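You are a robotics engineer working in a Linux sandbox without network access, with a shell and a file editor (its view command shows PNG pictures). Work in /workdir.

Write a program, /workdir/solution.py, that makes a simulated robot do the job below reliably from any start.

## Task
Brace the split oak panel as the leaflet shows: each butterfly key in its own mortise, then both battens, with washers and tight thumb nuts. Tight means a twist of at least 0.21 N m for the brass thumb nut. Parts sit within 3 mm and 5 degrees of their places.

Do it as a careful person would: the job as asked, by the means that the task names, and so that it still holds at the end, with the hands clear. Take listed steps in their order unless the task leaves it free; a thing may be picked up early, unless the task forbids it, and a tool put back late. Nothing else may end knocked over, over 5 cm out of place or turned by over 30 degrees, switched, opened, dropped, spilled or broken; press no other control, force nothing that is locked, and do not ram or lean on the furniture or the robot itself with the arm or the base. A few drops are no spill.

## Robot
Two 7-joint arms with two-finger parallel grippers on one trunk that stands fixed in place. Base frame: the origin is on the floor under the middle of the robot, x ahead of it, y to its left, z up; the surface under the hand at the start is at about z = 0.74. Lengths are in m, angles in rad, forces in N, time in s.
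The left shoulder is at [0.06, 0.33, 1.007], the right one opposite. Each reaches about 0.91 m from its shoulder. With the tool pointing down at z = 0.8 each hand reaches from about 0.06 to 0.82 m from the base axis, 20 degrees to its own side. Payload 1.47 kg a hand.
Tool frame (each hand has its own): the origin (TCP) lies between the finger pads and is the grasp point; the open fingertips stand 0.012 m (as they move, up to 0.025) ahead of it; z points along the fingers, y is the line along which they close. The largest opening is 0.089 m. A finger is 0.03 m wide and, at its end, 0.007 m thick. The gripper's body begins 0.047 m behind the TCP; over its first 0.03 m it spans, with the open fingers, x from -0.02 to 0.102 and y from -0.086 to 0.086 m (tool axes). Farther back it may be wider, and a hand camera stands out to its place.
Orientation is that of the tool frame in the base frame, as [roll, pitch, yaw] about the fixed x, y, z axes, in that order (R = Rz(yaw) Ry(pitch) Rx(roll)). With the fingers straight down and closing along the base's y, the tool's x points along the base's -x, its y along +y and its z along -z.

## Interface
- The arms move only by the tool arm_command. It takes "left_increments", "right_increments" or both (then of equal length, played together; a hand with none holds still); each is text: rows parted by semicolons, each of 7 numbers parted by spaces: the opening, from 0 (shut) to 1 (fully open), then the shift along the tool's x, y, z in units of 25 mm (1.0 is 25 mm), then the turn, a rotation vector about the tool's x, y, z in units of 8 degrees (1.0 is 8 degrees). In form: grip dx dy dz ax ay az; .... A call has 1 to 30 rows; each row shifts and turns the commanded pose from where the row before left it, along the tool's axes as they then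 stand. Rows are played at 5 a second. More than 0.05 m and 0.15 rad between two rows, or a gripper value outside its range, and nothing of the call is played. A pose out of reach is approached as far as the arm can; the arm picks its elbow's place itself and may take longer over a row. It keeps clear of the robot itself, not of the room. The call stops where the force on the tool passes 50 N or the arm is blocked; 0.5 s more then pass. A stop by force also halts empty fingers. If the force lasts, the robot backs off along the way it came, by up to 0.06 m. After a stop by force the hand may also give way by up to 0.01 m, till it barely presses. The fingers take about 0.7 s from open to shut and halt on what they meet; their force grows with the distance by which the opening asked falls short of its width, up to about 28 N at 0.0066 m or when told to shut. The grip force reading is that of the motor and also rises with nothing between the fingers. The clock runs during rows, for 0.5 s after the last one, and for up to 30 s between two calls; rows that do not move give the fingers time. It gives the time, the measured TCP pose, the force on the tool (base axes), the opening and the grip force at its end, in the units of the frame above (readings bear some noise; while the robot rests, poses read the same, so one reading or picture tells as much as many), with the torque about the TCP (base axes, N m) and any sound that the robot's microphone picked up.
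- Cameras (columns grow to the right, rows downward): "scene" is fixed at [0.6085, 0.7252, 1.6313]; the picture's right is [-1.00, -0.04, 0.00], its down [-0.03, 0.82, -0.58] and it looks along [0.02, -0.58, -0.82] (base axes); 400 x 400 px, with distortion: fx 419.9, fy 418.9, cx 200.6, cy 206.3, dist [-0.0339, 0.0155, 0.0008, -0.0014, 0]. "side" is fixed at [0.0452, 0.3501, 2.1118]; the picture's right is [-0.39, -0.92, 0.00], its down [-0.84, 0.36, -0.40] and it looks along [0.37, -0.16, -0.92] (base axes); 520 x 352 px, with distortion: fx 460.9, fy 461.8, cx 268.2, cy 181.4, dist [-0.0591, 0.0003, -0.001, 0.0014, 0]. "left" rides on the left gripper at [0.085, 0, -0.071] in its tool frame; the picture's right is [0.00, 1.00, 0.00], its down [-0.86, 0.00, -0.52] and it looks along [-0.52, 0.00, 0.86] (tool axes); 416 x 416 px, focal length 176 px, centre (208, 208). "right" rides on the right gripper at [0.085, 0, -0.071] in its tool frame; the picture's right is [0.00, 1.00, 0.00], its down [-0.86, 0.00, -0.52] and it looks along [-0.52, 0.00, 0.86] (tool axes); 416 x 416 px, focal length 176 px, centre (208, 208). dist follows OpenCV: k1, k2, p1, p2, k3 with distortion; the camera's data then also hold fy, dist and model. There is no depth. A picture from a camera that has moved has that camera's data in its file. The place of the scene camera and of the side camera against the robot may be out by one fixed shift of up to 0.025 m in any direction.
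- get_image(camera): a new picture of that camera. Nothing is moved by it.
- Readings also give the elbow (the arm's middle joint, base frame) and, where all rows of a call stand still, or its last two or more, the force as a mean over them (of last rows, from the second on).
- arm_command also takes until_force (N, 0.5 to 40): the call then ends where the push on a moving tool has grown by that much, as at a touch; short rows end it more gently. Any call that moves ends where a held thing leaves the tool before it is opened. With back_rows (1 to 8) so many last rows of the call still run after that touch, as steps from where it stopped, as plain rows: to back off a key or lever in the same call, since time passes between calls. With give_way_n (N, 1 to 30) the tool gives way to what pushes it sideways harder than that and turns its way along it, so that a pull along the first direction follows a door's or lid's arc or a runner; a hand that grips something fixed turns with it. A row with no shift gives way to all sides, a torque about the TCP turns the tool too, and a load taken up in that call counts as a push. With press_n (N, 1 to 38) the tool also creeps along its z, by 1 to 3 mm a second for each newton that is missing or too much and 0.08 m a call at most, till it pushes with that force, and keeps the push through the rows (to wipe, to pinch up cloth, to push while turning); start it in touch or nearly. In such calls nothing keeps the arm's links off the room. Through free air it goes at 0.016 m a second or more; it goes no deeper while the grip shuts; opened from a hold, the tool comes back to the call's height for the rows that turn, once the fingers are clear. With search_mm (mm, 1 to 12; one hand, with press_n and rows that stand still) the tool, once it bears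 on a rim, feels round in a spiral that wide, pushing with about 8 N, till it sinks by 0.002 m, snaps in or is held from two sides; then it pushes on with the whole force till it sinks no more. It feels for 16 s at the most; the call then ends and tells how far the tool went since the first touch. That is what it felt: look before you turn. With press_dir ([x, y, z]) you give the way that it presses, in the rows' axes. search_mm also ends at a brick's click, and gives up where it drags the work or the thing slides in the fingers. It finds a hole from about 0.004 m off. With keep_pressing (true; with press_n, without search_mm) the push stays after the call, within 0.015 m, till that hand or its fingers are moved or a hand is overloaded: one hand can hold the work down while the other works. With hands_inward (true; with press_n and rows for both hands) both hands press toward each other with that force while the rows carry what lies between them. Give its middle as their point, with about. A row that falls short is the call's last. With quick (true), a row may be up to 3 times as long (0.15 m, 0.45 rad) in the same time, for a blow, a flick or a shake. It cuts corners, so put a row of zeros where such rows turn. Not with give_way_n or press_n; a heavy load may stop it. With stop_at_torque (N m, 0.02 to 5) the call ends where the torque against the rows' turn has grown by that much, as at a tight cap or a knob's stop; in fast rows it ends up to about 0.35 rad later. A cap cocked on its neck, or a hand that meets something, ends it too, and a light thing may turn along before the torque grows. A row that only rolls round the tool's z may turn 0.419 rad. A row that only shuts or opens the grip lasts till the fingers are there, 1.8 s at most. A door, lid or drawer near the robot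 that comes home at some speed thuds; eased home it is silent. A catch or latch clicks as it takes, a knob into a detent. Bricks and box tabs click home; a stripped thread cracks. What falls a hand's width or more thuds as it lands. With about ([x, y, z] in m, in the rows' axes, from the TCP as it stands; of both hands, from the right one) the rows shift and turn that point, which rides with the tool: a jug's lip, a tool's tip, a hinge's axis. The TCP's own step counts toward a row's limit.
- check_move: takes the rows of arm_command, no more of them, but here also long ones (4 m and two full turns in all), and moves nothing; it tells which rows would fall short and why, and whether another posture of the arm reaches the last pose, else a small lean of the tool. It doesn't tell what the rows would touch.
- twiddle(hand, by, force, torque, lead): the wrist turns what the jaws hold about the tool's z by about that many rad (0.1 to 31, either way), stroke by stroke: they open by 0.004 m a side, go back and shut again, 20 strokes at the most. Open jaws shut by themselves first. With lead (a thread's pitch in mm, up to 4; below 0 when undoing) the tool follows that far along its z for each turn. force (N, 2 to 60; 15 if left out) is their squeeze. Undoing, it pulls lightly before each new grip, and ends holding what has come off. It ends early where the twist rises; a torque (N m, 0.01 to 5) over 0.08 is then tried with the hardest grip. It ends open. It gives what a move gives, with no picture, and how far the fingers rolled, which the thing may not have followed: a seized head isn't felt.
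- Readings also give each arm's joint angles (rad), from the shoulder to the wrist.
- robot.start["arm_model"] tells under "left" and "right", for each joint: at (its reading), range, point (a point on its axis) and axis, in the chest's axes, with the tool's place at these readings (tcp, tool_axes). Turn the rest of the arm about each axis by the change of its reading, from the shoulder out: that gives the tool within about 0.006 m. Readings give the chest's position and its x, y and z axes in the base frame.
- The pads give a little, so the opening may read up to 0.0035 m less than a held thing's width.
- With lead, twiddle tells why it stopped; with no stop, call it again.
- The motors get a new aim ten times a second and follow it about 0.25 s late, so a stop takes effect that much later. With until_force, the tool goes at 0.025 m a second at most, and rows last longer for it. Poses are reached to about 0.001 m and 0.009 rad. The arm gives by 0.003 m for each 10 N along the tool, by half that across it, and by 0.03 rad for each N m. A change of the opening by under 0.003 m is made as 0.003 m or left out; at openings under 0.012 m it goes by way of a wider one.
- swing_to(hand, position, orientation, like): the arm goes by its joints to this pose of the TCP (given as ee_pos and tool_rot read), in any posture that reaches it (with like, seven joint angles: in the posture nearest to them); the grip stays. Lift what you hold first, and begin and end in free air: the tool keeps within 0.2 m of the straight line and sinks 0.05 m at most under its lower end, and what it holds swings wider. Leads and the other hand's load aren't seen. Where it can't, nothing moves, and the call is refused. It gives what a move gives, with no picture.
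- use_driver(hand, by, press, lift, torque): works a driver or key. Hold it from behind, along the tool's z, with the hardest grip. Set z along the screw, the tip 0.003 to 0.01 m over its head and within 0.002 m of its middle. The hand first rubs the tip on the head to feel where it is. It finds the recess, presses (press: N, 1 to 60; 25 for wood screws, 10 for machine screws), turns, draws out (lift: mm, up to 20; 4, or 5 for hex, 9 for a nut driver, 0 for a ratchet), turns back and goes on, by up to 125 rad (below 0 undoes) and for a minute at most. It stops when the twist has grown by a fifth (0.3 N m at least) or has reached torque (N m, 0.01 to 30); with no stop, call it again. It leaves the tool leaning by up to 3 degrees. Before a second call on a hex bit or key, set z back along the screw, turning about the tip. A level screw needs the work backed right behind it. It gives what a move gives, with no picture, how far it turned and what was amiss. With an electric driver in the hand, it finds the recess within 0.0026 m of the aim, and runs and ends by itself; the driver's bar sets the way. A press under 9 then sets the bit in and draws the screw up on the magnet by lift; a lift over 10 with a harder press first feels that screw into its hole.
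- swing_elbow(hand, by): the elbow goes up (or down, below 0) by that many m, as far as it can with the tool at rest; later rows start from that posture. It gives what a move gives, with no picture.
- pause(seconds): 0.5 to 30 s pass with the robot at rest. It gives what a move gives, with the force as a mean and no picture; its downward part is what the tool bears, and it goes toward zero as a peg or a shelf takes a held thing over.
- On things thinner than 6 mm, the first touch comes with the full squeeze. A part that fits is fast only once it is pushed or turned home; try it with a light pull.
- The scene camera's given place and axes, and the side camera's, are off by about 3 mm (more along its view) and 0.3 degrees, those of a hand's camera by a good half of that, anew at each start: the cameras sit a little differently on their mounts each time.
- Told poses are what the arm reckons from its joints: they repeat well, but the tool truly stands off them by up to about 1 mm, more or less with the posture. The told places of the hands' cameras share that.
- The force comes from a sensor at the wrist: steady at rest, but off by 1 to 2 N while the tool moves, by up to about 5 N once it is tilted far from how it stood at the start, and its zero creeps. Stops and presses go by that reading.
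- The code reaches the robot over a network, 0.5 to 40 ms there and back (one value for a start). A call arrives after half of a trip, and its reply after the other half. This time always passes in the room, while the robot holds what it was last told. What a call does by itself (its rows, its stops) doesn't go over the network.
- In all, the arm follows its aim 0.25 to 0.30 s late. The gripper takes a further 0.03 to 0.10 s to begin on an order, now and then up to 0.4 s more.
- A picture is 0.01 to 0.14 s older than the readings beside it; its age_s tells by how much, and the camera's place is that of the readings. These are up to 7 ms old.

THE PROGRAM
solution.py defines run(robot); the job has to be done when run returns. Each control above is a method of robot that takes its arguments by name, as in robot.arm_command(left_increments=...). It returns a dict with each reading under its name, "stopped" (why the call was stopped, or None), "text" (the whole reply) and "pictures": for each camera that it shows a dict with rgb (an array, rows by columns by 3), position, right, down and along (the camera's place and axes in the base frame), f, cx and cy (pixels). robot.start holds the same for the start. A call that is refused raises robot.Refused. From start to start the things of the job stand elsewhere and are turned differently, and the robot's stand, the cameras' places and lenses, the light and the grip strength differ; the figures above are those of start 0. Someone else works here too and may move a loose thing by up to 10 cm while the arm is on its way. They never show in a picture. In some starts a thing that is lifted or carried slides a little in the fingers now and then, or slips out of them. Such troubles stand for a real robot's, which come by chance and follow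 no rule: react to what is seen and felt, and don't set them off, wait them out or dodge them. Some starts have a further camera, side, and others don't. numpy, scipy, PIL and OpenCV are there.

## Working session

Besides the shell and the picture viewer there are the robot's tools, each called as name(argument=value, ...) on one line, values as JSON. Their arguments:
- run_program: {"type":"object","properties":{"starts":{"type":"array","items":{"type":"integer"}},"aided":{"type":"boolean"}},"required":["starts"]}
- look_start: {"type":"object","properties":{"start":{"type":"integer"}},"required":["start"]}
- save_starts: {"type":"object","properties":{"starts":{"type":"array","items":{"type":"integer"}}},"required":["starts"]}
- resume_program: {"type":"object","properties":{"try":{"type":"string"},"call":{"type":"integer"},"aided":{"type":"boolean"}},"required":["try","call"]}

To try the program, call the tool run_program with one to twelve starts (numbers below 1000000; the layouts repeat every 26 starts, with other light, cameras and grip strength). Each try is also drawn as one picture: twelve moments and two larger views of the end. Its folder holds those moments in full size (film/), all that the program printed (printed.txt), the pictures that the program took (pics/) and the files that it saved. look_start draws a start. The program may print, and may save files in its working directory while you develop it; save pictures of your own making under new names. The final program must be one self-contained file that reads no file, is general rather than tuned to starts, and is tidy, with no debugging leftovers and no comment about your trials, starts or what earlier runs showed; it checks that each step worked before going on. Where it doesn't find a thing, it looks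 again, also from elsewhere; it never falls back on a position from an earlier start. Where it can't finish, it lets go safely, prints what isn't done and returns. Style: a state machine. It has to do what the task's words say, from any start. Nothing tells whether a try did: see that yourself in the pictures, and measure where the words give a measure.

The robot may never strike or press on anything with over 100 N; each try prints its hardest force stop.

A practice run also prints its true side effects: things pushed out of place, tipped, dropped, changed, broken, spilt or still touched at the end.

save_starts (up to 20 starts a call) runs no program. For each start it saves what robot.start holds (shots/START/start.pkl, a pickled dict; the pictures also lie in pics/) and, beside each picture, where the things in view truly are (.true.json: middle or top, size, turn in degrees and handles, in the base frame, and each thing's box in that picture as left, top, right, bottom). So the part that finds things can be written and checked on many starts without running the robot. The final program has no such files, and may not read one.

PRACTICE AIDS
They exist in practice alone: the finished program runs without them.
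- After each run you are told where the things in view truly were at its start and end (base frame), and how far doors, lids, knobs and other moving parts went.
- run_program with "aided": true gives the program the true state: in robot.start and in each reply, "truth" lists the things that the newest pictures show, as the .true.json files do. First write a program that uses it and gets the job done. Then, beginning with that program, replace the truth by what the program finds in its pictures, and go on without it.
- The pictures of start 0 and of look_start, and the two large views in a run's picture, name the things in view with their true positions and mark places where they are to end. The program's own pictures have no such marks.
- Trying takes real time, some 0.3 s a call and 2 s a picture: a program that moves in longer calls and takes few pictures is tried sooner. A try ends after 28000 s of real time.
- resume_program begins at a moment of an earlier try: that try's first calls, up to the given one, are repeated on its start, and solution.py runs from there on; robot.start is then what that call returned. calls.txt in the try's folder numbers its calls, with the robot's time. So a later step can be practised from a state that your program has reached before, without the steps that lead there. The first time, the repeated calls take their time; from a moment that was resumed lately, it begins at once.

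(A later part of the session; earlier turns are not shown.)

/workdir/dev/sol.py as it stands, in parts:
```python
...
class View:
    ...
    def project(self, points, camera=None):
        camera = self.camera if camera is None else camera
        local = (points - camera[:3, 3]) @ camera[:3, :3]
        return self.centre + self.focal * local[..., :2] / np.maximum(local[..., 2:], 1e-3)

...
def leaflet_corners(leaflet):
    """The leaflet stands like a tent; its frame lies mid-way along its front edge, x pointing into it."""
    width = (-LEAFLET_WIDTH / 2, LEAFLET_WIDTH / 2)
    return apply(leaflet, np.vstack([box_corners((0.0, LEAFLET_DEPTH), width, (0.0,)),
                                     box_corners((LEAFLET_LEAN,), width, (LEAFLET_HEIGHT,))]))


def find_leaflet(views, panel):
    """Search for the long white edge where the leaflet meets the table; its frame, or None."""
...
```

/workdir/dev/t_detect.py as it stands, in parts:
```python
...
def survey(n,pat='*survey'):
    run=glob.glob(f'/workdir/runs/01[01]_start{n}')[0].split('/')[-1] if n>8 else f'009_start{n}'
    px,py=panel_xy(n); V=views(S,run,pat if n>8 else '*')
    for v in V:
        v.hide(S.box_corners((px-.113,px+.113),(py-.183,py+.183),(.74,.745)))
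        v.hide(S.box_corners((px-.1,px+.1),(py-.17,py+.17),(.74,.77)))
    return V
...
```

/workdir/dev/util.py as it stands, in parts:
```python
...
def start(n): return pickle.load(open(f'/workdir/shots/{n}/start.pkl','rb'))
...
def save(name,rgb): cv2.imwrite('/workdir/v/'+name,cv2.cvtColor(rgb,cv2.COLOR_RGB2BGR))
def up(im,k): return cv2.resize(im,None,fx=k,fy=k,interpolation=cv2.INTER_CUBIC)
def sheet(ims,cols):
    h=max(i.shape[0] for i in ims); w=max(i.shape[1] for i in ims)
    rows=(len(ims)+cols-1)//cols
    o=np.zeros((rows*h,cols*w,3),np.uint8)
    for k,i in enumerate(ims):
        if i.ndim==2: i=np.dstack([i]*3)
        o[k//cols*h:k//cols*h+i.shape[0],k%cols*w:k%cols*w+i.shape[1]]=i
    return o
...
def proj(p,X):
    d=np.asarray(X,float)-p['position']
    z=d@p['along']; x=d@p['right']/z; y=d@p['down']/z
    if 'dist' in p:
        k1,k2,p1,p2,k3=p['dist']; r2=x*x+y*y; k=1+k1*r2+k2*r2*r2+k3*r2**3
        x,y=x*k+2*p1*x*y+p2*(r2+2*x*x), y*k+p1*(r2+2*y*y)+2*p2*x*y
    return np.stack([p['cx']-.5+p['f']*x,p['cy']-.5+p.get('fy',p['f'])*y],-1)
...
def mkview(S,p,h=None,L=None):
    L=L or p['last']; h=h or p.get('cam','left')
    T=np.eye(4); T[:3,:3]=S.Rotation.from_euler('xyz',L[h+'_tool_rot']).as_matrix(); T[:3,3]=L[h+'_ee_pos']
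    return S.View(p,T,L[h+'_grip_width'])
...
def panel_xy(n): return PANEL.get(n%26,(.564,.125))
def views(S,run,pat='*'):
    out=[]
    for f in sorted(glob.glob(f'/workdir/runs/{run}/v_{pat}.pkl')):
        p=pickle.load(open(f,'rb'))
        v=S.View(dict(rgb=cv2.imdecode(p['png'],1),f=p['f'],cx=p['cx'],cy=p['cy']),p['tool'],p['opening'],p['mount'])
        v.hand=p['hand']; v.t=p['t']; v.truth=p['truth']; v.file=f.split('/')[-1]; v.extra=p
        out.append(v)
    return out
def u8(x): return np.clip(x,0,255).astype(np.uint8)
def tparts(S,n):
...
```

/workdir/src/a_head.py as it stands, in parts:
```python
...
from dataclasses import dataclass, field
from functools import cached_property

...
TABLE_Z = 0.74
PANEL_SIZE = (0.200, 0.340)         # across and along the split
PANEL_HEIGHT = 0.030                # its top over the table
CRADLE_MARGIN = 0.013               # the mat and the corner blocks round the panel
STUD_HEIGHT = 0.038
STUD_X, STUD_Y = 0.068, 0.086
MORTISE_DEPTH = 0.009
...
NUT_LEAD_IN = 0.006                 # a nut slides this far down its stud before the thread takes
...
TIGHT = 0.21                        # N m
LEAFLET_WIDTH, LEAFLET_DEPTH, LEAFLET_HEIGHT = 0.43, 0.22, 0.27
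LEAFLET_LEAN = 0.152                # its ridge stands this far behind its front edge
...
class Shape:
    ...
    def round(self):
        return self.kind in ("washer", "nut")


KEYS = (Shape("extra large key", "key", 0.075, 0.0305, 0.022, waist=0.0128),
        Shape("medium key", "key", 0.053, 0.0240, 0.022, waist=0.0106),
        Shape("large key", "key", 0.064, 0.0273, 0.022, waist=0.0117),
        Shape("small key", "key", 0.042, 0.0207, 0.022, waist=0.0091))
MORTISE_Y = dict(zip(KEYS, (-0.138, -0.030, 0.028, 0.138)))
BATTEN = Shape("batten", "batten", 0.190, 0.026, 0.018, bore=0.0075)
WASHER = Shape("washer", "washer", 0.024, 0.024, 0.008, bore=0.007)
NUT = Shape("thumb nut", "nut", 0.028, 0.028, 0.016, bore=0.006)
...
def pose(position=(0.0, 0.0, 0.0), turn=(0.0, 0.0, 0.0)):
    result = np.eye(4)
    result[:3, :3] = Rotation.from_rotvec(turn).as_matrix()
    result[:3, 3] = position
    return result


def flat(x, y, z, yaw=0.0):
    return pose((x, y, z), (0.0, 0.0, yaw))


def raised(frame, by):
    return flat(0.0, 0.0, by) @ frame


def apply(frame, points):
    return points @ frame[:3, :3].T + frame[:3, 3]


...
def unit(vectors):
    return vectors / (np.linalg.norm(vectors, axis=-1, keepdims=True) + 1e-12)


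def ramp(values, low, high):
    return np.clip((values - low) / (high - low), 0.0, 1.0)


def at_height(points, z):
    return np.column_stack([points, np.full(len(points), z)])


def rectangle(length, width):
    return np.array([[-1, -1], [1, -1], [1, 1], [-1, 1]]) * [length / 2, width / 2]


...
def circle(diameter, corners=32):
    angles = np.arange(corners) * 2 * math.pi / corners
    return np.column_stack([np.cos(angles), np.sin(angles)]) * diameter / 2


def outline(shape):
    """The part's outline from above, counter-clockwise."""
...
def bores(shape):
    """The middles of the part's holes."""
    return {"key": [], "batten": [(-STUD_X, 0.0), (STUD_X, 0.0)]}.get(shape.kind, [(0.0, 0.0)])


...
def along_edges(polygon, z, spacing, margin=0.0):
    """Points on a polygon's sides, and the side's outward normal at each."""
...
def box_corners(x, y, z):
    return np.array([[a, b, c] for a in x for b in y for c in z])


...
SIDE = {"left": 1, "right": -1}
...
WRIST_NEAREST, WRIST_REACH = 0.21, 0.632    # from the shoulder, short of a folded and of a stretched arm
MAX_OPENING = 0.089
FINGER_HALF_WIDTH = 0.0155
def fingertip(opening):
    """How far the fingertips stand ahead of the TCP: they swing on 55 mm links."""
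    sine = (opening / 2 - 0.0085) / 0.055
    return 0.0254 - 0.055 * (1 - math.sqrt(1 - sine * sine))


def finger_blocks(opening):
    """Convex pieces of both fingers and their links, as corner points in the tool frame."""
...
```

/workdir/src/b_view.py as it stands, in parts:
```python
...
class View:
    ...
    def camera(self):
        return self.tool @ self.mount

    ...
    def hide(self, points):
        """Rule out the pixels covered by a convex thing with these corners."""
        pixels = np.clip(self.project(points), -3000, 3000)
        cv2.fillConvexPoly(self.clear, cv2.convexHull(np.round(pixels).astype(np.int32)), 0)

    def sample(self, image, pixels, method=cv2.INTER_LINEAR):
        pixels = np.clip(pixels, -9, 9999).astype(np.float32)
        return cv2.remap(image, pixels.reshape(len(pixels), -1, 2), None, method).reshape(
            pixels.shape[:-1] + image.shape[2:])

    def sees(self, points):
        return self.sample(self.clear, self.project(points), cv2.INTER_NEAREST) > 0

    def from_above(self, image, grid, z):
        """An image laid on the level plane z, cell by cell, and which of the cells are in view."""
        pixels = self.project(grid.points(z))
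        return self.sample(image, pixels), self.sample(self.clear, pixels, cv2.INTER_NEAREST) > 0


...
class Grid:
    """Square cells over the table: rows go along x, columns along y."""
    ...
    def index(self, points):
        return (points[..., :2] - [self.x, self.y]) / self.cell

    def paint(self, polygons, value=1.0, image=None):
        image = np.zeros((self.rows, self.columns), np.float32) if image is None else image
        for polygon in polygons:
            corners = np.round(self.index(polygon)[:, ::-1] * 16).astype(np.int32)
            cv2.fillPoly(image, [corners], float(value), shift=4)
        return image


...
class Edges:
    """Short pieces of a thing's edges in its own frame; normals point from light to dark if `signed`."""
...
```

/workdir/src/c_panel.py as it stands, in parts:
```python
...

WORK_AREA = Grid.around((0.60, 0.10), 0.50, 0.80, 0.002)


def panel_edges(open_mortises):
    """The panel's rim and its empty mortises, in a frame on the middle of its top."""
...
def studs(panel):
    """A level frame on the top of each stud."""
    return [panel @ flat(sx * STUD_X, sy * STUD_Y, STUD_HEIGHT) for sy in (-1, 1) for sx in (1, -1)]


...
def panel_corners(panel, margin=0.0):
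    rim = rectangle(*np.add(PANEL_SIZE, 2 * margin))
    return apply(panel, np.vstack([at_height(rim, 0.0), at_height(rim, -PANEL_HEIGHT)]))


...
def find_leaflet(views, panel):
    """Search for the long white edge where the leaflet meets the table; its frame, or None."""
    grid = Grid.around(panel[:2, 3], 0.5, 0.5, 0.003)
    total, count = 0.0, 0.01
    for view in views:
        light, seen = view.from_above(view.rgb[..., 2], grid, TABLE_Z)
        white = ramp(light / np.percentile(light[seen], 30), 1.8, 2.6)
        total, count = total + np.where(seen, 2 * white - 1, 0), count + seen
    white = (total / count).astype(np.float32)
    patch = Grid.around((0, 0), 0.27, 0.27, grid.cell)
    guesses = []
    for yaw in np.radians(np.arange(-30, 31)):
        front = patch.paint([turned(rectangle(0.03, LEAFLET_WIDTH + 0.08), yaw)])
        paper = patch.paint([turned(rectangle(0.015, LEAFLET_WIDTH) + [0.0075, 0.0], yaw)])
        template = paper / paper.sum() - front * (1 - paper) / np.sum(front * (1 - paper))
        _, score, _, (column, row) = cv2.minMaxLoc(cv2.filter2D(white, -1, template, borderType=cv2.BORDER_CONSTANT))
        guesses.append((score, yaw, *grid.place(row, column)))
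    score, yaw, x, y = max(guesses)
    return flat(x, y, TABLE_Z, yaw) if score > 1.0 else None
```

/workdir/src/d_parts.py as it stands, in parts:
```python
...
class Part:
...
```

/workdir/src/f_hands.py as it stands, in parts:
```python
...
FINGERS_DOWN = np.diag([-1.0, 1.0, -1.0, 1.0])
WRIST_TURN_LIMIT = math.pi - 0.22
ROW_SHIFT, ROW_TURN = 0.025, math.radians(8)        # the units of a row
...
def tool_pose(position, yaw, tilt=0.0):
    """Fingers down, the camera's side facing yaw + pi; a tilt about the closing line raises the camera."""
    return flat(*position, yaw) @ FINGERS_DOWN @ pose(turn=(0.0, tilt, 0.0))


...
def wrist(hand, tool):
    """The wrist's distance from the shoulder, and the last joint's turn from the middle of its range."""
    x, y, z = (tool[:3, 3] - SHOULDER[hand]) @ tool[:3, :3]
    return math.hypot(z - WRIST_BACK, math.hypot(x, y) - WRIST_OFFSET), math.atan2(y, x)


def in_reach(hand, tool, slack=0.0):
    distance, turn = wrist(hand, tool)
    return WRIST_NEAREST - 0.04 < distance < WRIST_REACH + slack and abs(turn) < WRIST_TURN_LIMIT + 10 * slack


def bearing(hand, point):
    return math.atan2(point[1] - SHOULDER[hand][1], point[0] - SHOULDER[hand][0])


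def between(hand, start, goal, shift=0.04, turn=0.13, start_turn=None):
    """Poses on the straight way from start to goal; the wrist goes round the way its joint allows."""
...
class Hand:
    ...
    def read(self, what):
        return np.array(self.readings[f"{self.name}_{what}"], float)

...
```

View /workdir/v/a.png

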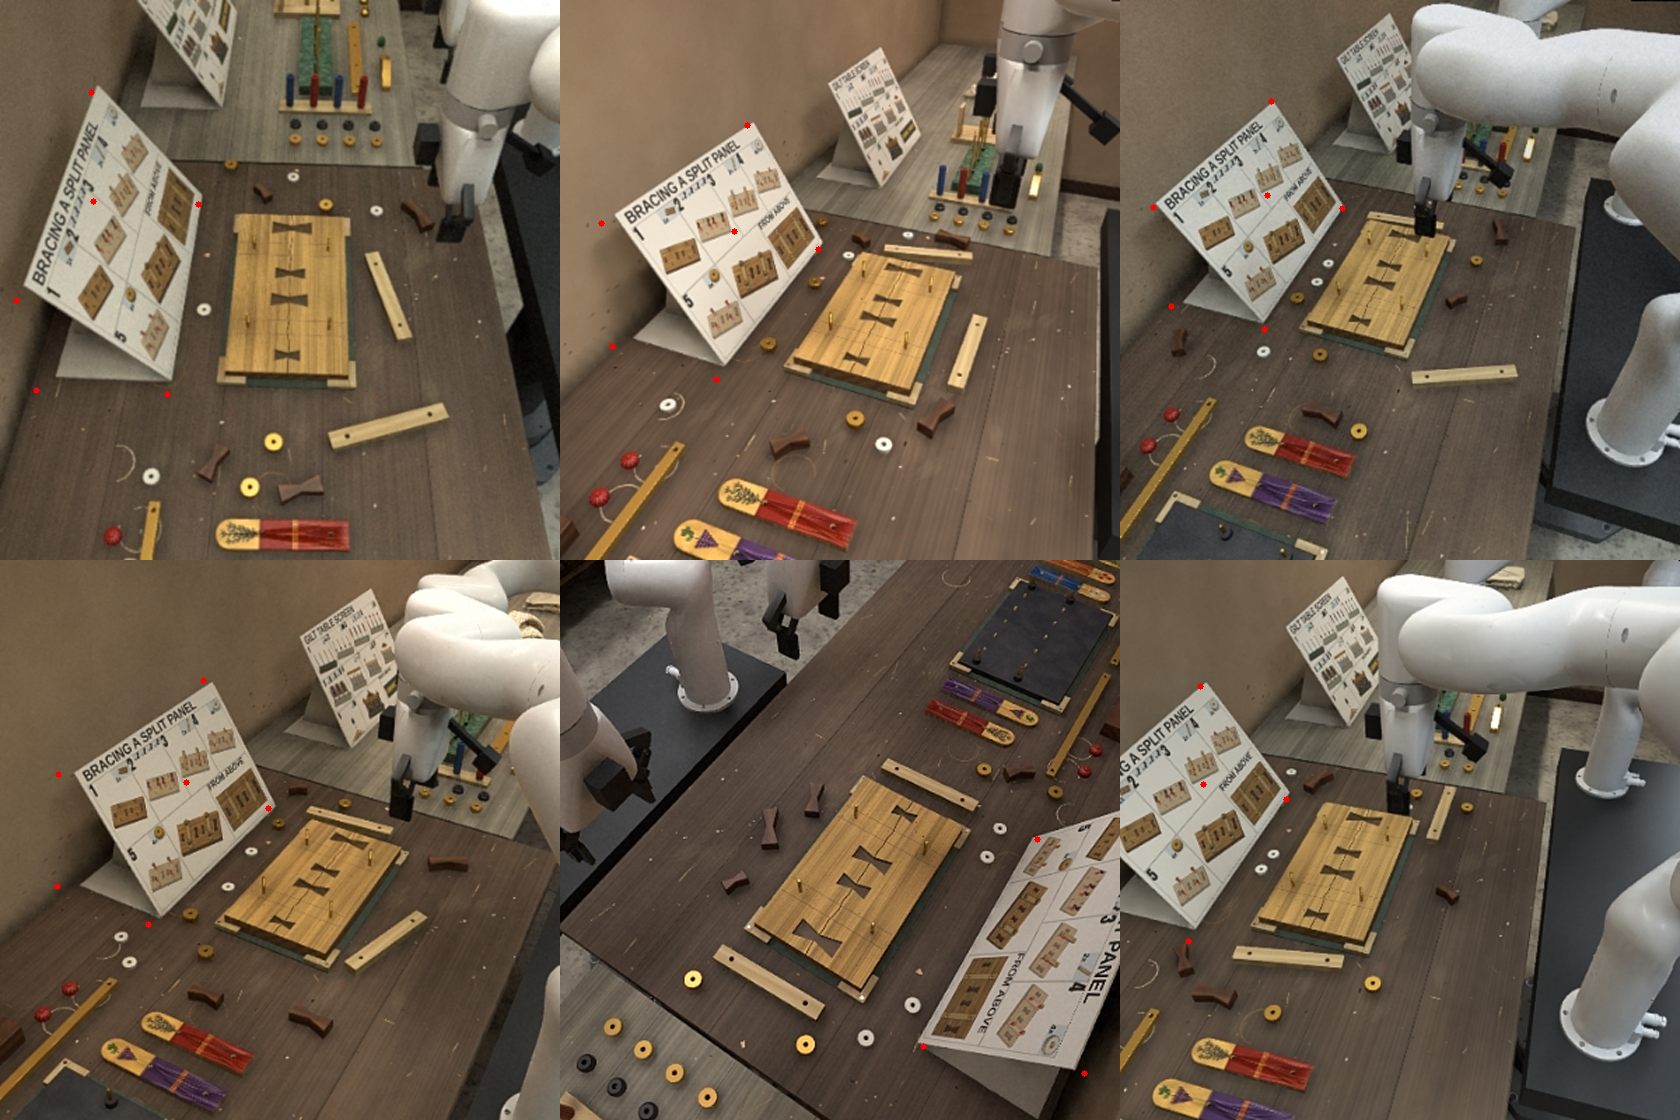

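```bash
cd /workdir && cat > /tmp/a.py <<'E'
import sys; sys.path.insert(0,'/workdir/dev')
from util import *; import sol as S, time
ims=[]
for n in (9,14,20):
    px,py=panel_xy(n); panel=S.flat(px,py,.77)
    run=glob.glob(f'/workdir/runs/01[01]_start{n}')[0].split('/')[-1]
    W=views(S,run,'*survey'); L=S.find_leaflet(W+views(S,run,'*cal'),panel)
    for v in (W[1],W[5]):
        im=u8(up(v.rgb,1.35)); C=S.leaflet_corners(L)
        for a,b in ((0,1),(0,4),(1,5),(0,2),(1,3),(2,4),(3,5)):
            for q in v.project(np.linspace(C[a],C[b*1],30)[:24]): cv2.circle(im,tuple(int(x) for x in (q+.5)*1.35),1,(255,0,0),-1)
        ims.append(im)
# gripper outline in scene pictures
for n in (3,9,14):
    st=start(n); p=st['pictures']['scene']; im=up(p['rgb'],3).copy()
    T=mkview(S,st['pictures']['right'],'right',st).tool
    for B,c in ((S.box_corners((-.04,.04),(-.05,.05),(-.047,-.25)),(255,0,0)),(S.box_corners((.065,.115),(-.022,.022),(-.047,-.10)),(0,255,0)),(S.box_corners((-.075,),(-.025,.025),(-.08,-.14)),(0,0,255)),(np.array([[0,.045,.012],[0,-.045,.012]]),(255,255,0))):
        for q in proj(p,S.apply(T,B)): cv2.circle(im,tuple(int(x) for x in (q+.5)*3),3,c,-1)
    c=(proj(p,S.apply(T,np.array([0,0,-.1])))*3).astype(int); x0=min(max(0,c[0]-280),1200-560); y0=max(0,c[1]-280)
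    ims.append(im[y0:y0+560,x0:x0+560])
save('a.png',sheet(ims,3))
E
python3 /tmp/a.py
```

```text
(no output)
```

View /workdir/v/a.png

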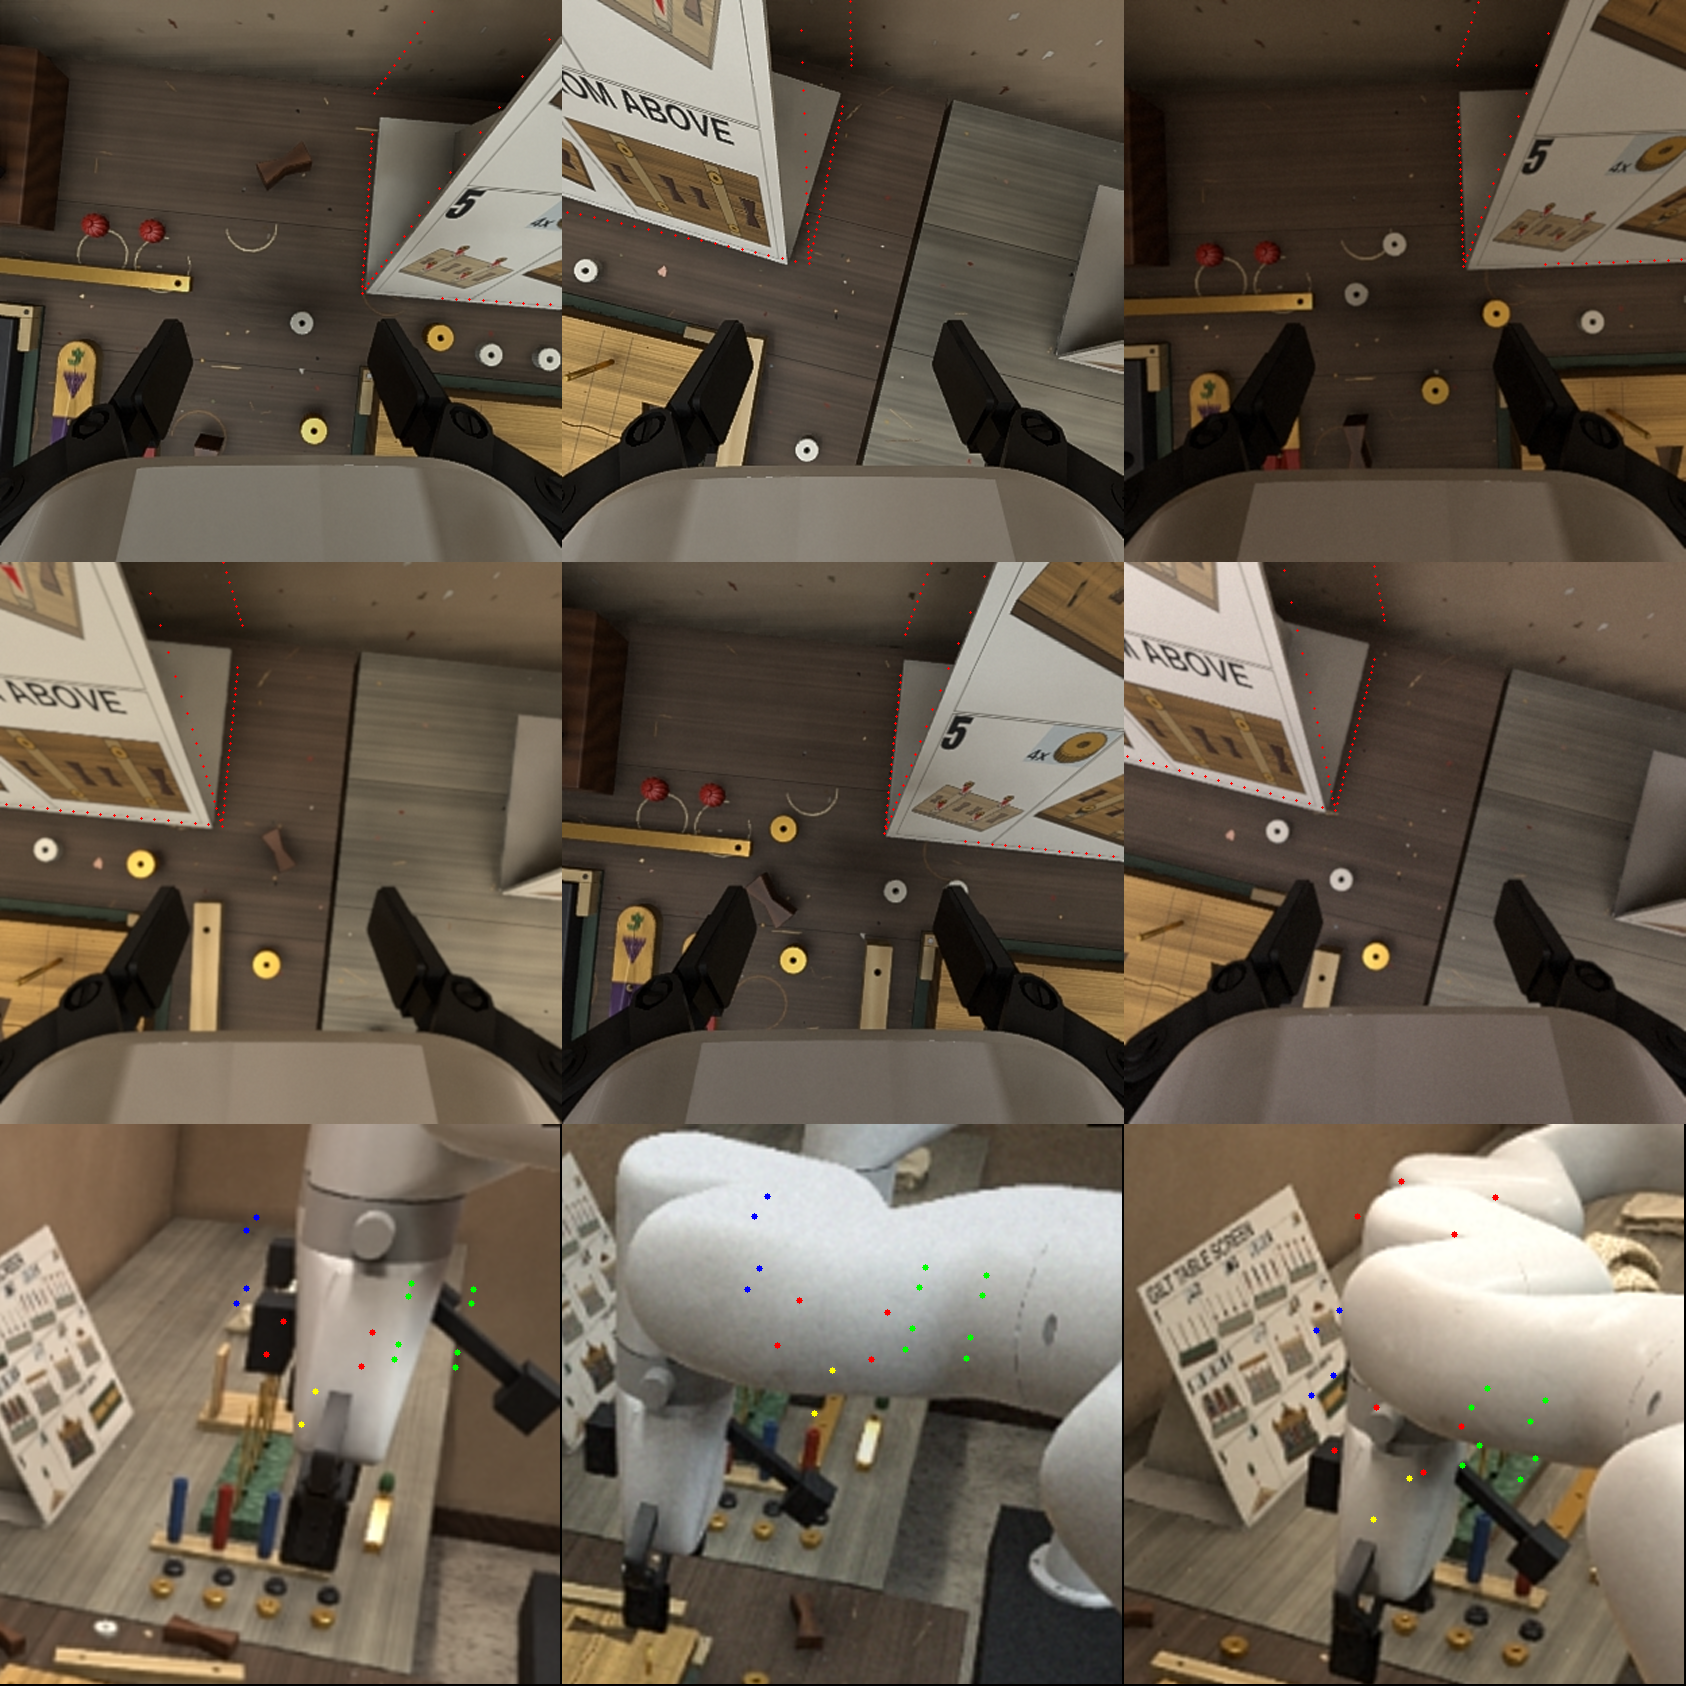

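```bash
cd /workdir && python3 - <<'E'
s=open('src/a_head.py').read()
s=s.replace("LEAFLET_WIDTH, LEAFLET_DEPTH, LEAFLET_HEIGHT = 0.43, 0.22, 0.27","LEAFLET_WIDTH, LEAFLET_DEPTH, LEAFLET_HEIGHT = 0.418, 0.20, 0.27")
s+='''

BODY_BLOCKS = [box_corners((-0.028, 0.035), (-0.046, 0.046), (-0.047, -0.085)),     # palm
               box_corners((-0.060, 0.045), (-0.050, 0.050), (-0.085, -0.300)),     # wrist
               box_corners((0.060, 0.115), (-0.022, 0.022), (-0.047, -0.100))]      # camera
'''
open('src/a_head.py','w').write(s)
s=open('src/c_panel.py').read()
s=s.replace("WORK_AREA = Grid.around((0.60, 0.10), 0.50, 0.80, 0.002)\n\n\n","")
s=s.replace("    return flat(x, y, TABLE_Z, yaw) if score > 1.0 else None","    return flat(x, y, TABLE_Z, yaw) @ flat(-grid.cell, 0.0, 0.0) if score > 1.0 else None")
open('src/c_panel.py','w').write(s)
s=open('src/f_hands.py').read()
s=s.replace("WRIST_TURN_LIMIT = math.pi - 0.22","WRIST_TURN_LIMIT = 2.6")
open('src/f_hands.py','w').write(s)
s=open('src/d_parts.py').read()
s+='''

def part_edges(shape):
    """The rim of a part's top, its bores, and the lower edges of its sides."""
    spacing = 0.0025 if shape.round else 0.004
    rim = circle(shape.length, 28) if shape.round else outline(shape)
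    margin = 0.0 if shape.round else 0.002
    pieces = [along_edges(rim, 0.0, spacing, margin), along_edges(rim, shape.height, spacing, margin)]
    pieces += [along_edges(circle(shape.bore, 12)[::-1] + middle, shape.height, spacing) for middle in bores(shape)]
    points, normals = (np.vstack(column) for column in zip(*pieces))
    return Edges(points, normals, spacing * 0.7, lower=points[:, 2] == 0.0)


def solid(part, grow=0.0):
    """The corners of a convex body round a part."""
    rim = outline(part.shape)
    rim = rim + grow * np.sign(rim)
    return apply(part.frame, np.vstack([at_height(rim, 0.0), at_height(rim, part.shape.height)]))


def bare_table(views, panel, grid):
    """For each cell, how surely it shows the bare wood of the table that the panel lies on."""
    around = apply(panel, along_edges(rectangle(*np.add(PANEL_SIZE, 0.11)), -PANEL_HEIGHT, 0.004)[0])
    total, weights = 0.0, 0.02
    for view in views:
        samples = view.sample(view.tint, view.project(around))[view.sees(around)]
        if len(samples) >= 20:
            tint, seen = view.from_above(view.tint, grid, TABLE_Z)
            bare = np.all(np.abs(tint - np.median(samples, axis=0)) < [0.55, 0.06, 0.13], axis=2)
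            weight = seen * unit(grid.points(TABLE_Z) - view.camera[:3, 3])[..., 2] ** 4
            total, weights = total + weight * bare, weights + weight
    return cv2.medianBlur(np.float32(np.zeros((grid.rows, grid.columns)) + total / weights), 5)
'''
open('src/d_parts.py','w').write(s)
s=open('src/b_view.py').read()
s=s.replace('''    def paint(self''','''    def values(self, image, points):
        rows, columns = np.moveaxis(np.round(self.index(points)).astype(int), -1, 0)
        return image[np.clip(rows, 0, self.rows - 1), np.clip(columns, 0, self.columns - 1)]

    def paint(self''')
open('src/b_view.py','w').write(s)
E
git init -q . 2>/dev/null; printf 'runs\nshots\nv\npics\nstart0\n__pycache__\n' > .gitignore; mv src/f_hands.py src/e_hands.py
cat > src/f_plan.py <<'E'
# --------------------------------------------------------------------------- room to move

WORK_AREA = Grid.around((0.60, 0.10), 0.50, 0.80, 0.002)
MARGINS = (0.002, 0.004, 0.008, 0.014)


def filled(blocks, spacing):
    """Points all through six-sided blocks, each given by its eight corners."""
    clouds = []
    for block in blocks:
        cloud = block.reshape(2, 2, 2, 3)
        for axis in range(3):
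            low, high = np.take(cloud, 0, axis), np.take(cloud, 1, axis)
            count = 1 + math.ceil(np.linalg.norm(high - low, axis=-1).max() / spacing)
            cloud = np.linspace(low, high, count, axis=axis)
        clouds.append(cloud.reshape(-1, 3))
    return np.vstack(clouds)


@lru_cache(maxsize=None)
def finger_points(opening_mm):
    return filled(finger_blocks(opening_mm / 1000), 0.008)


BODY_POINTS = filled(BODY_BLOCKS, 0.02)


def underside(shape):
    return filled([box_corners(*np.outer((shape.length, shape.width, 0.0), (-0.5, 0.5)))], 0.008)


class Relief:
    """How high things stand over each cell of the work area."""

    def __init__(self, panel, leaflet, parts, bare):
        self.bare = bare
        heights = np.full((WORK_AREA.rows, WORK_AREA.columns), TABLE_Z, np.float32)
        bodies = [panel_corners(panel, CRADLE_MARGIN)[:4]]
        bodies += [apply(stud, at_height(circle(0.007), 0.0)) for stud in studs(panel)]
        bodies += [apply(part.frame, at_height(outline(part.shape), part.shape.height)) for part in parts]
        for top in sorted(bodies, key=lambda top: top[:, 2].max()):
            WORK_AREA.paint([top], top[:, 2].max(), heights)
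        if leaflet is not None:
            x, y, _ = np.moveaxis(apply(np.linalg.inv(leaflet), WORK_AREA.points(TABLE_Z)), -1, 0)
            tent = ramp(x, -0.006, LEAFLET_LEAN - 0.006) * LEAFLET_HEIGHT * (np.abs(y) < LEAFLET_WIDTH / 2 + 0.005)
            wall = x > LEAFLET_DEPTH        # the leaflet stands with its back to a wall
            heights = np.maximum(heights, TABLE_Z + tent + wall).astype(np.float32)
        self.heights, self.grown = heights, {}

    def over(self, points, margin):
        """How far each point is above the highest thing within the margin round it."""
        if margin not in self.grown:
            size = 2 * round(margin / WORK_AREA.cell) + 1
            self.grown[margin] = cv2.dilate(self.heights, cv2.getStructuringElement(cv2.MORPH_ELLIPSE, (size, size)))
        return points[:, 2] - WORK_AREA.values(self.grown[margin], points)

    def crowding(self, tool, opening):
        """The cost of the things round the gripper at this pose; endless where it would touch one."""
        fingers, body = apply(tool, finger_points(round(opening * 1000))), apply(tool, BODY_POINTS)
        cost = 0.0
        for margin, price in zip(MARGINS, (math.inf, 0.5, 0.15, 0.04)):
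            if self.over(fingers, margin).min() < 0.0 or self.over(body, 2 * margin + 0.004).min() < 0.006:
                cost = price
                break
        low = fingers[fingers[:, 2] < TABLE_Z + 0.02]
        return cost + (0.5 * np.mean(1 - WORK_AREA.values(self.bare, low)) if len(low) else 0.0)

    def headroom(self, tool, points):
        """How far the tool has to rise for these points of it to pass well over everything."""
        places = apply(tool, points)
        foreign = TABLE_Z + 0.02 * (1 - WORK_AREA.values(self.bare, places)) - places[:, 2]
        return 0.015 + max(-self.over(places, 0.02).min(), foreign.max())

    def route(self, hand, goal, opening, load=None):
        """Poses that take a hand up, across and down to the goal, no higher than they need to be."""
        points = np.vstack([finger_points(round(opening * 1000)), BODY_POINTS] + ([] if load is None else [load]))
        start, routes = hand.tool, []
        for back in (0.0, 0.07, 0.14, 0.22):
            ways = between(hand.name, start, goal, shift=0.02, start_turn=hand.turn)
            via = flat(-back, 0.0, 0.0) @ ways[len(ways) // 2]
            path = [start] + between(hand.name, start, via, 0.02, start_turn=hand.turn) + between(hand.name, via, goal, 0.02)
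            level = max(tool[2, 3] + self.headroom(tool, points) for tool in path)
            path = [raised(tool, max(level - tool[2, 3], 0.0)) for tool in path]
            strain = max(max(wrist(hand.name, tool)[0] - WRIST_REACH, WRIST_NEAREST - wrist(hand.name, tool)[0], 0.0)
                         for tool in path[1:])
            routes.append((6 * level + back + 20 * strain, [path[0], path[len(path) // 2], path[-1], goal], path))
        return min(routes, key=lambda route: route[0])[2] + [goal]


# --------------------------------------------------------------------------- grips

TILTS = (0.0, 0.07, -0.07, 0.14, -0.14, 0.21, 0.30, -0.25, 0.40, 0.50, 0.60, 0.70, 0.80)
FITTING_TILT = 0.15         # a part is fitted with the tool at least this upright
HOVER = 0.05


@dataclass(frozen=True)
class Hold:
    """A way to hold a part, in the part's frame."""
    yaw: float
    width: float
    tip: float              # the height of the fingers' lowest corner
    edge: float             # the most that a tilted fingertip may rise at the part's middle
    along: float = 0.0
    fits: bool = True       # whether the part can be fitted while held so

    def tool(self, tilt):
        sign = 1 if tilt >= 0 else -1
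        inset = min(FINGER_HALF_WIDTH * math.cos(tilt), max(0.005, (self.edge - self.tip) / (abs(math.tan(tilt)) + 1e-6)))
        corner = flat(self.along, 0.0, self.tip, self.yaw) @ flat(sign * inset, 0.0, 0.0)
        return corner @ tool_pose((0.0, 0.0, 0.0), 0.0, tilt) @ pose((sign * FINGER_HALF_WIDTH, 0.0, -fingertip(self.width)))


def holds(shape):
    if shape.round:
        tip, edge = (0.0012, 0.0037) if shape is WASHER else (0.003, 0.007)
        return [Hold(yaw, shape.width, tip, edge) for yaw in np.radians(np.arange(0, 360, 15))]
    if shape is BATTEN:
        return [Hold(yaw, shape.width, 0.005, 0.010, along, abs(along) < 0.03)
                for yaw in (0.0, math.pi) for along in (0.0, -0.02, 0.02, -0.05, 0.05)]
    across = shape.waist + (shape.width - shape.waist) * FINGER_HALF_WIDTH / (shape.length / 2)
    return [hold for yaw in (0.0, math.pi) for hold in (
        Hold(yaw + math.pi / 2, shape.length, 0.012, 0.016),
        Hold(yaw + math.pi / 2, shape.length, 0.004, 0.010, fits=False),
        Hold(yaw, across, 0.004, 0.010, fits=False))]


def same_ways(shape, frame):
    """The frames in which a part looks just as it does in this one."""
    turns = np.radians(np.arange(0, 360, 15 if shape.round else 180))
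    return [frame @ flat(0.0, 0.0, 0.0, turn) for turn in turns]


def posture_cost(name, tool):
    """Endless out of reach; else it grows toward the limits of the arm."""
    if not (in_reach(name, tool) and in_reach(name, raised(tool, HOVER), slack=0.006)):
        return math.inf
    distance, turn = wrist(name, tool)
    return 0.15 * float(ramp(distance, WRIST_REACH - 0.03, WRIST_REACH)) + 0.03 * abs(turn) + 0.2 * max(abs(turn) - 2.0, 0.0)


def best_landing(name, shape, held, frames, relief, opening):
    """The cheapest of these frames to set a part down in, held so in the tool's frame: (cost, frame)."""
    options = [(math.inf, None)]
    for frame in frames:
        tool = frame @ np.linalg.inv(held)
        cost = posture_cost(name, tool)
        if cost < min(option[0] for option in options):
            options.append((cost + relief.crowding(tool, opening), frame))
    return min(options, key=lambda option: option[0])


@dataclass
class Grip:
    hand: str
    hold: Hold
    tilt: float
    opening: float          # of the fingers as they go down round the part
    cost: float
    place: object = None    # where the part goes straight to; without one it is first set down in easy reach


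def best_grip(part, relief, places, panel, names=tuple(SIDE)):
    """The cheapest way to pick a part up, for one of these places if it can go there at once; or None."""
    best = Grip("", None, 0.0, 0.0, math.inf)
    for tilt in TILTS:
        for name in names:
            for hold in holds(part.shape):
                tool = part.frame @ hold.tool(tilt)
                direct = hold.fits and abs(tilt) < FITTING_TILT
                cost = posture_cost(name, tool) + abs(tilt) + 4 * abs(hold.along) + 10 * hold.tip * (not direct)
                if cost + (not direct) >= best.cost:
                    continue
                openings = [min(hold.width + play, MAX_OPENING) for play in (0.018, 0.011)]
                crowding, opening = min((relief.crowding(tool, opening) + price, opening)
                                        for opening, price in zip(openings, (0.0, 0.2)))
                options = [(1.0, None)]
                if direct and cost + crowding < best.cost:
                    options += [(best_landing(name, part.shape, np.linalg.inv(hold.tool(tilt)),
                                              same_ways(part.shape, panel @ place.seat), relief,
                                              hold.width + RELEASE)[0] + place.price(name, panel), place)
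                                for place in places]
                onward, place = min(options, key=lambda option: option[0])
                if cost + crowding + onward < best.cost:
                    best = Grip(name, hold, tilt, opening, cost + crowding + onward, place)
    return best if best.cost < math.inf else None


RELEASE = 0.010             # how much the fingers open to let go


# --------------------------------------------------------------------------- the leaflet's steps

@dataclass(eq=False)
class Place:
    """Where a part belongs, in the panel's frame."""
    name: str
    shape: Shape
    seat: np.ndarray        # the part's frame once it is home
    entry: float            # its height over the seat when it first meets the mortise's rim or the stud
    slide: float = 0.0      # its height over the seat when it has been pushed as far as it goes
    done: bool = False
    tries: int = 0

    def price(self, name, panel):
        """A nut has to be turned with the tool upright, which takes more reach than setting it on."""
        if self.shape is not NUT:
            return 0.0
        x, y, z = (panel @ self.seat)[:3, 3]
        return posture_cost(name, tool_pose((x, y, z + 0.03), bearing(name, (x, y)) + math.pi))


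def leaflet_steps():
    sides = {"first": -1, "second": 1}
    corners = {f"{end} stud of the {side} batten": (sx * STUD_X, sy * STUD_Y)
               for side, sy in sides.items() for end, sx in (("far", 1), ("near", -1))}
    on_washer = BATTEN.height + WASHER.height
    return [[Place(key.name, key, flat(0.0, MORTISE_Y[key], -MORTISE_DEPTH), MORTISE_DEPTH) for key in KEYS],
            [Place(f"{side} batten", BATTEN, flat(0.0, sy * STUD_Y, 0.0), STUD_HEIGHT) for side, sy in sides.items()],
            [Place(f"washer on the {name}", WASHER, flat(*xy, BATTEN.height), STUD_HEIGHT - BATTEN.height)
             for name, xy in corners.items()],
            [Place(f"thumb nut on the {name}", NUT, flat(*xy, on_washer), STUD_HEIGHT - on_washer,
                   STUD_HEIGHT - on_washer - NUT_LEAD_IN) for name, xy in corners.items()]]
E
sed -i 's/from functools import cached_property/from functools import cached_property, lru_cache/' src/a_head.py
dev/build.sh
cat > dev/t_plan.py <<'E'
import sys,time; sys.path.insert(0,'/workdir/dev')
from t_detect import *
import collections
ims=[]; tot=collections.Counter()
for n in map(int,sys.argv[1:]):
    V=survey(n); px,py=panel_xy(n); panel=S.flat(px,py,.77)
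    st=start(n); L=S.find_leaflet([mkview(S,st['pictures'][h],h,st) for h in ('left','right')]+V,panel)
    for v in V: v.hide(S.leaflet_corners(L))
    bare=S.bare_table(V,panel,S.WORK_AREA)
    P=[S.Part(sh,f) for sh,f in tparts(S,n)]; fitted=[]; line=f'{n}:'; t0=time.time()
    if len(ims)<6:
        R=S.Relief(panel,L,P,bare); ims.append(u8(np.dstack([bare*200,bare*200,(R.heights-.74)*6000]))[::-1,::-1])
    for step in S.leaflet_steps():
        while any(not p.done for p in step):
            opts=[]
            for part in P:
                pl=[p for p in step if not p.done and p.shape is part.shape]
                if pl:
                    R=S.Relief(panel,L,[q for q in P if q is not part]+fitted,bare)
                    g=S.best_grip(part,R,pl,panel); opts.append((g.cost if g else 99,part,g,pl))
            c,part,g,pl=min(opts,key=lambda o:o[0])
            place=g.place if g and g.place else pl[0]; place.done=True; P.remove(part); fitted.append(S.Part(part.shape,panel@place.seat))
            tot['none' if not g else 'direct' if g.place else 'stage']+=1
            if not g or c>1.75 or (g.place and c>.7): line+=f' {part.shape.kind}{np.round(part.position,2)}'+(f'{g.hand[0]} t{g.tilt} c{c:.2f} {"D" if g.place else "S"}' if g else 'NONE')
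    print(line,'%.0fs'%(time.time()-t0),flush=True)
print(tot); save('a.png',sheet(ims,2))
E
python3 dev/t_plan.py $(seq 9 25) $(seq 0 8)
```

```text
9: key[0.88 0.41]NONE batten[ 0.59 -0.09]NONE 4s
10: washer[0.71 0.13]l t0.14 c0.84 D 4s
11: 5s
12: key[ 0.84 -0.08]r t0.8 c2.01 S batten[0.57 0.39]l t-0.07 c0.93 D washer[0.85 0.44]NONE 4s
13: nut[0.7 0.2]NONE 4s
14: 3s
15: 4s
16: 3s
17: 4s
18: 4s
19: 3s
20: 4s
21: key[ 0.86 -0.15]r t0.7 c2.08 S key[0.7  0.09]NONE washer[0.7  0.28]NONE 3s
22: key[0.58 0.34]l t0.8 c2.47 S batten[ 0.79 -0.22]NONE 4s
23: batten[ 0.54 -0.08]NONE 3s
24: 5s
25: 4s
0: 4s
1: 4s
2: nut[ 0.72 -0.02]r t-0.14 c1.01 D nut[0.79 0.37]l t-0.25 c1.97 S 4s
3: 3s
4: washer[ 0.71 -0.02]r t-0.14 c0.72 D nut[0.87 0.28]NONE 3s
5: washer[0.71 0.01]r t-0.14 c0.87 D 3s
6: key[0.79 0.48]l t0.7 c1.83 S batten[0.57 0.02]NONE 3s
7: 4s
8: key[ 0.83 -0.17]r t0.8 c2.27 S 4s
Counter({'direct': 305, 'stage': 49, 'none': 10})
```

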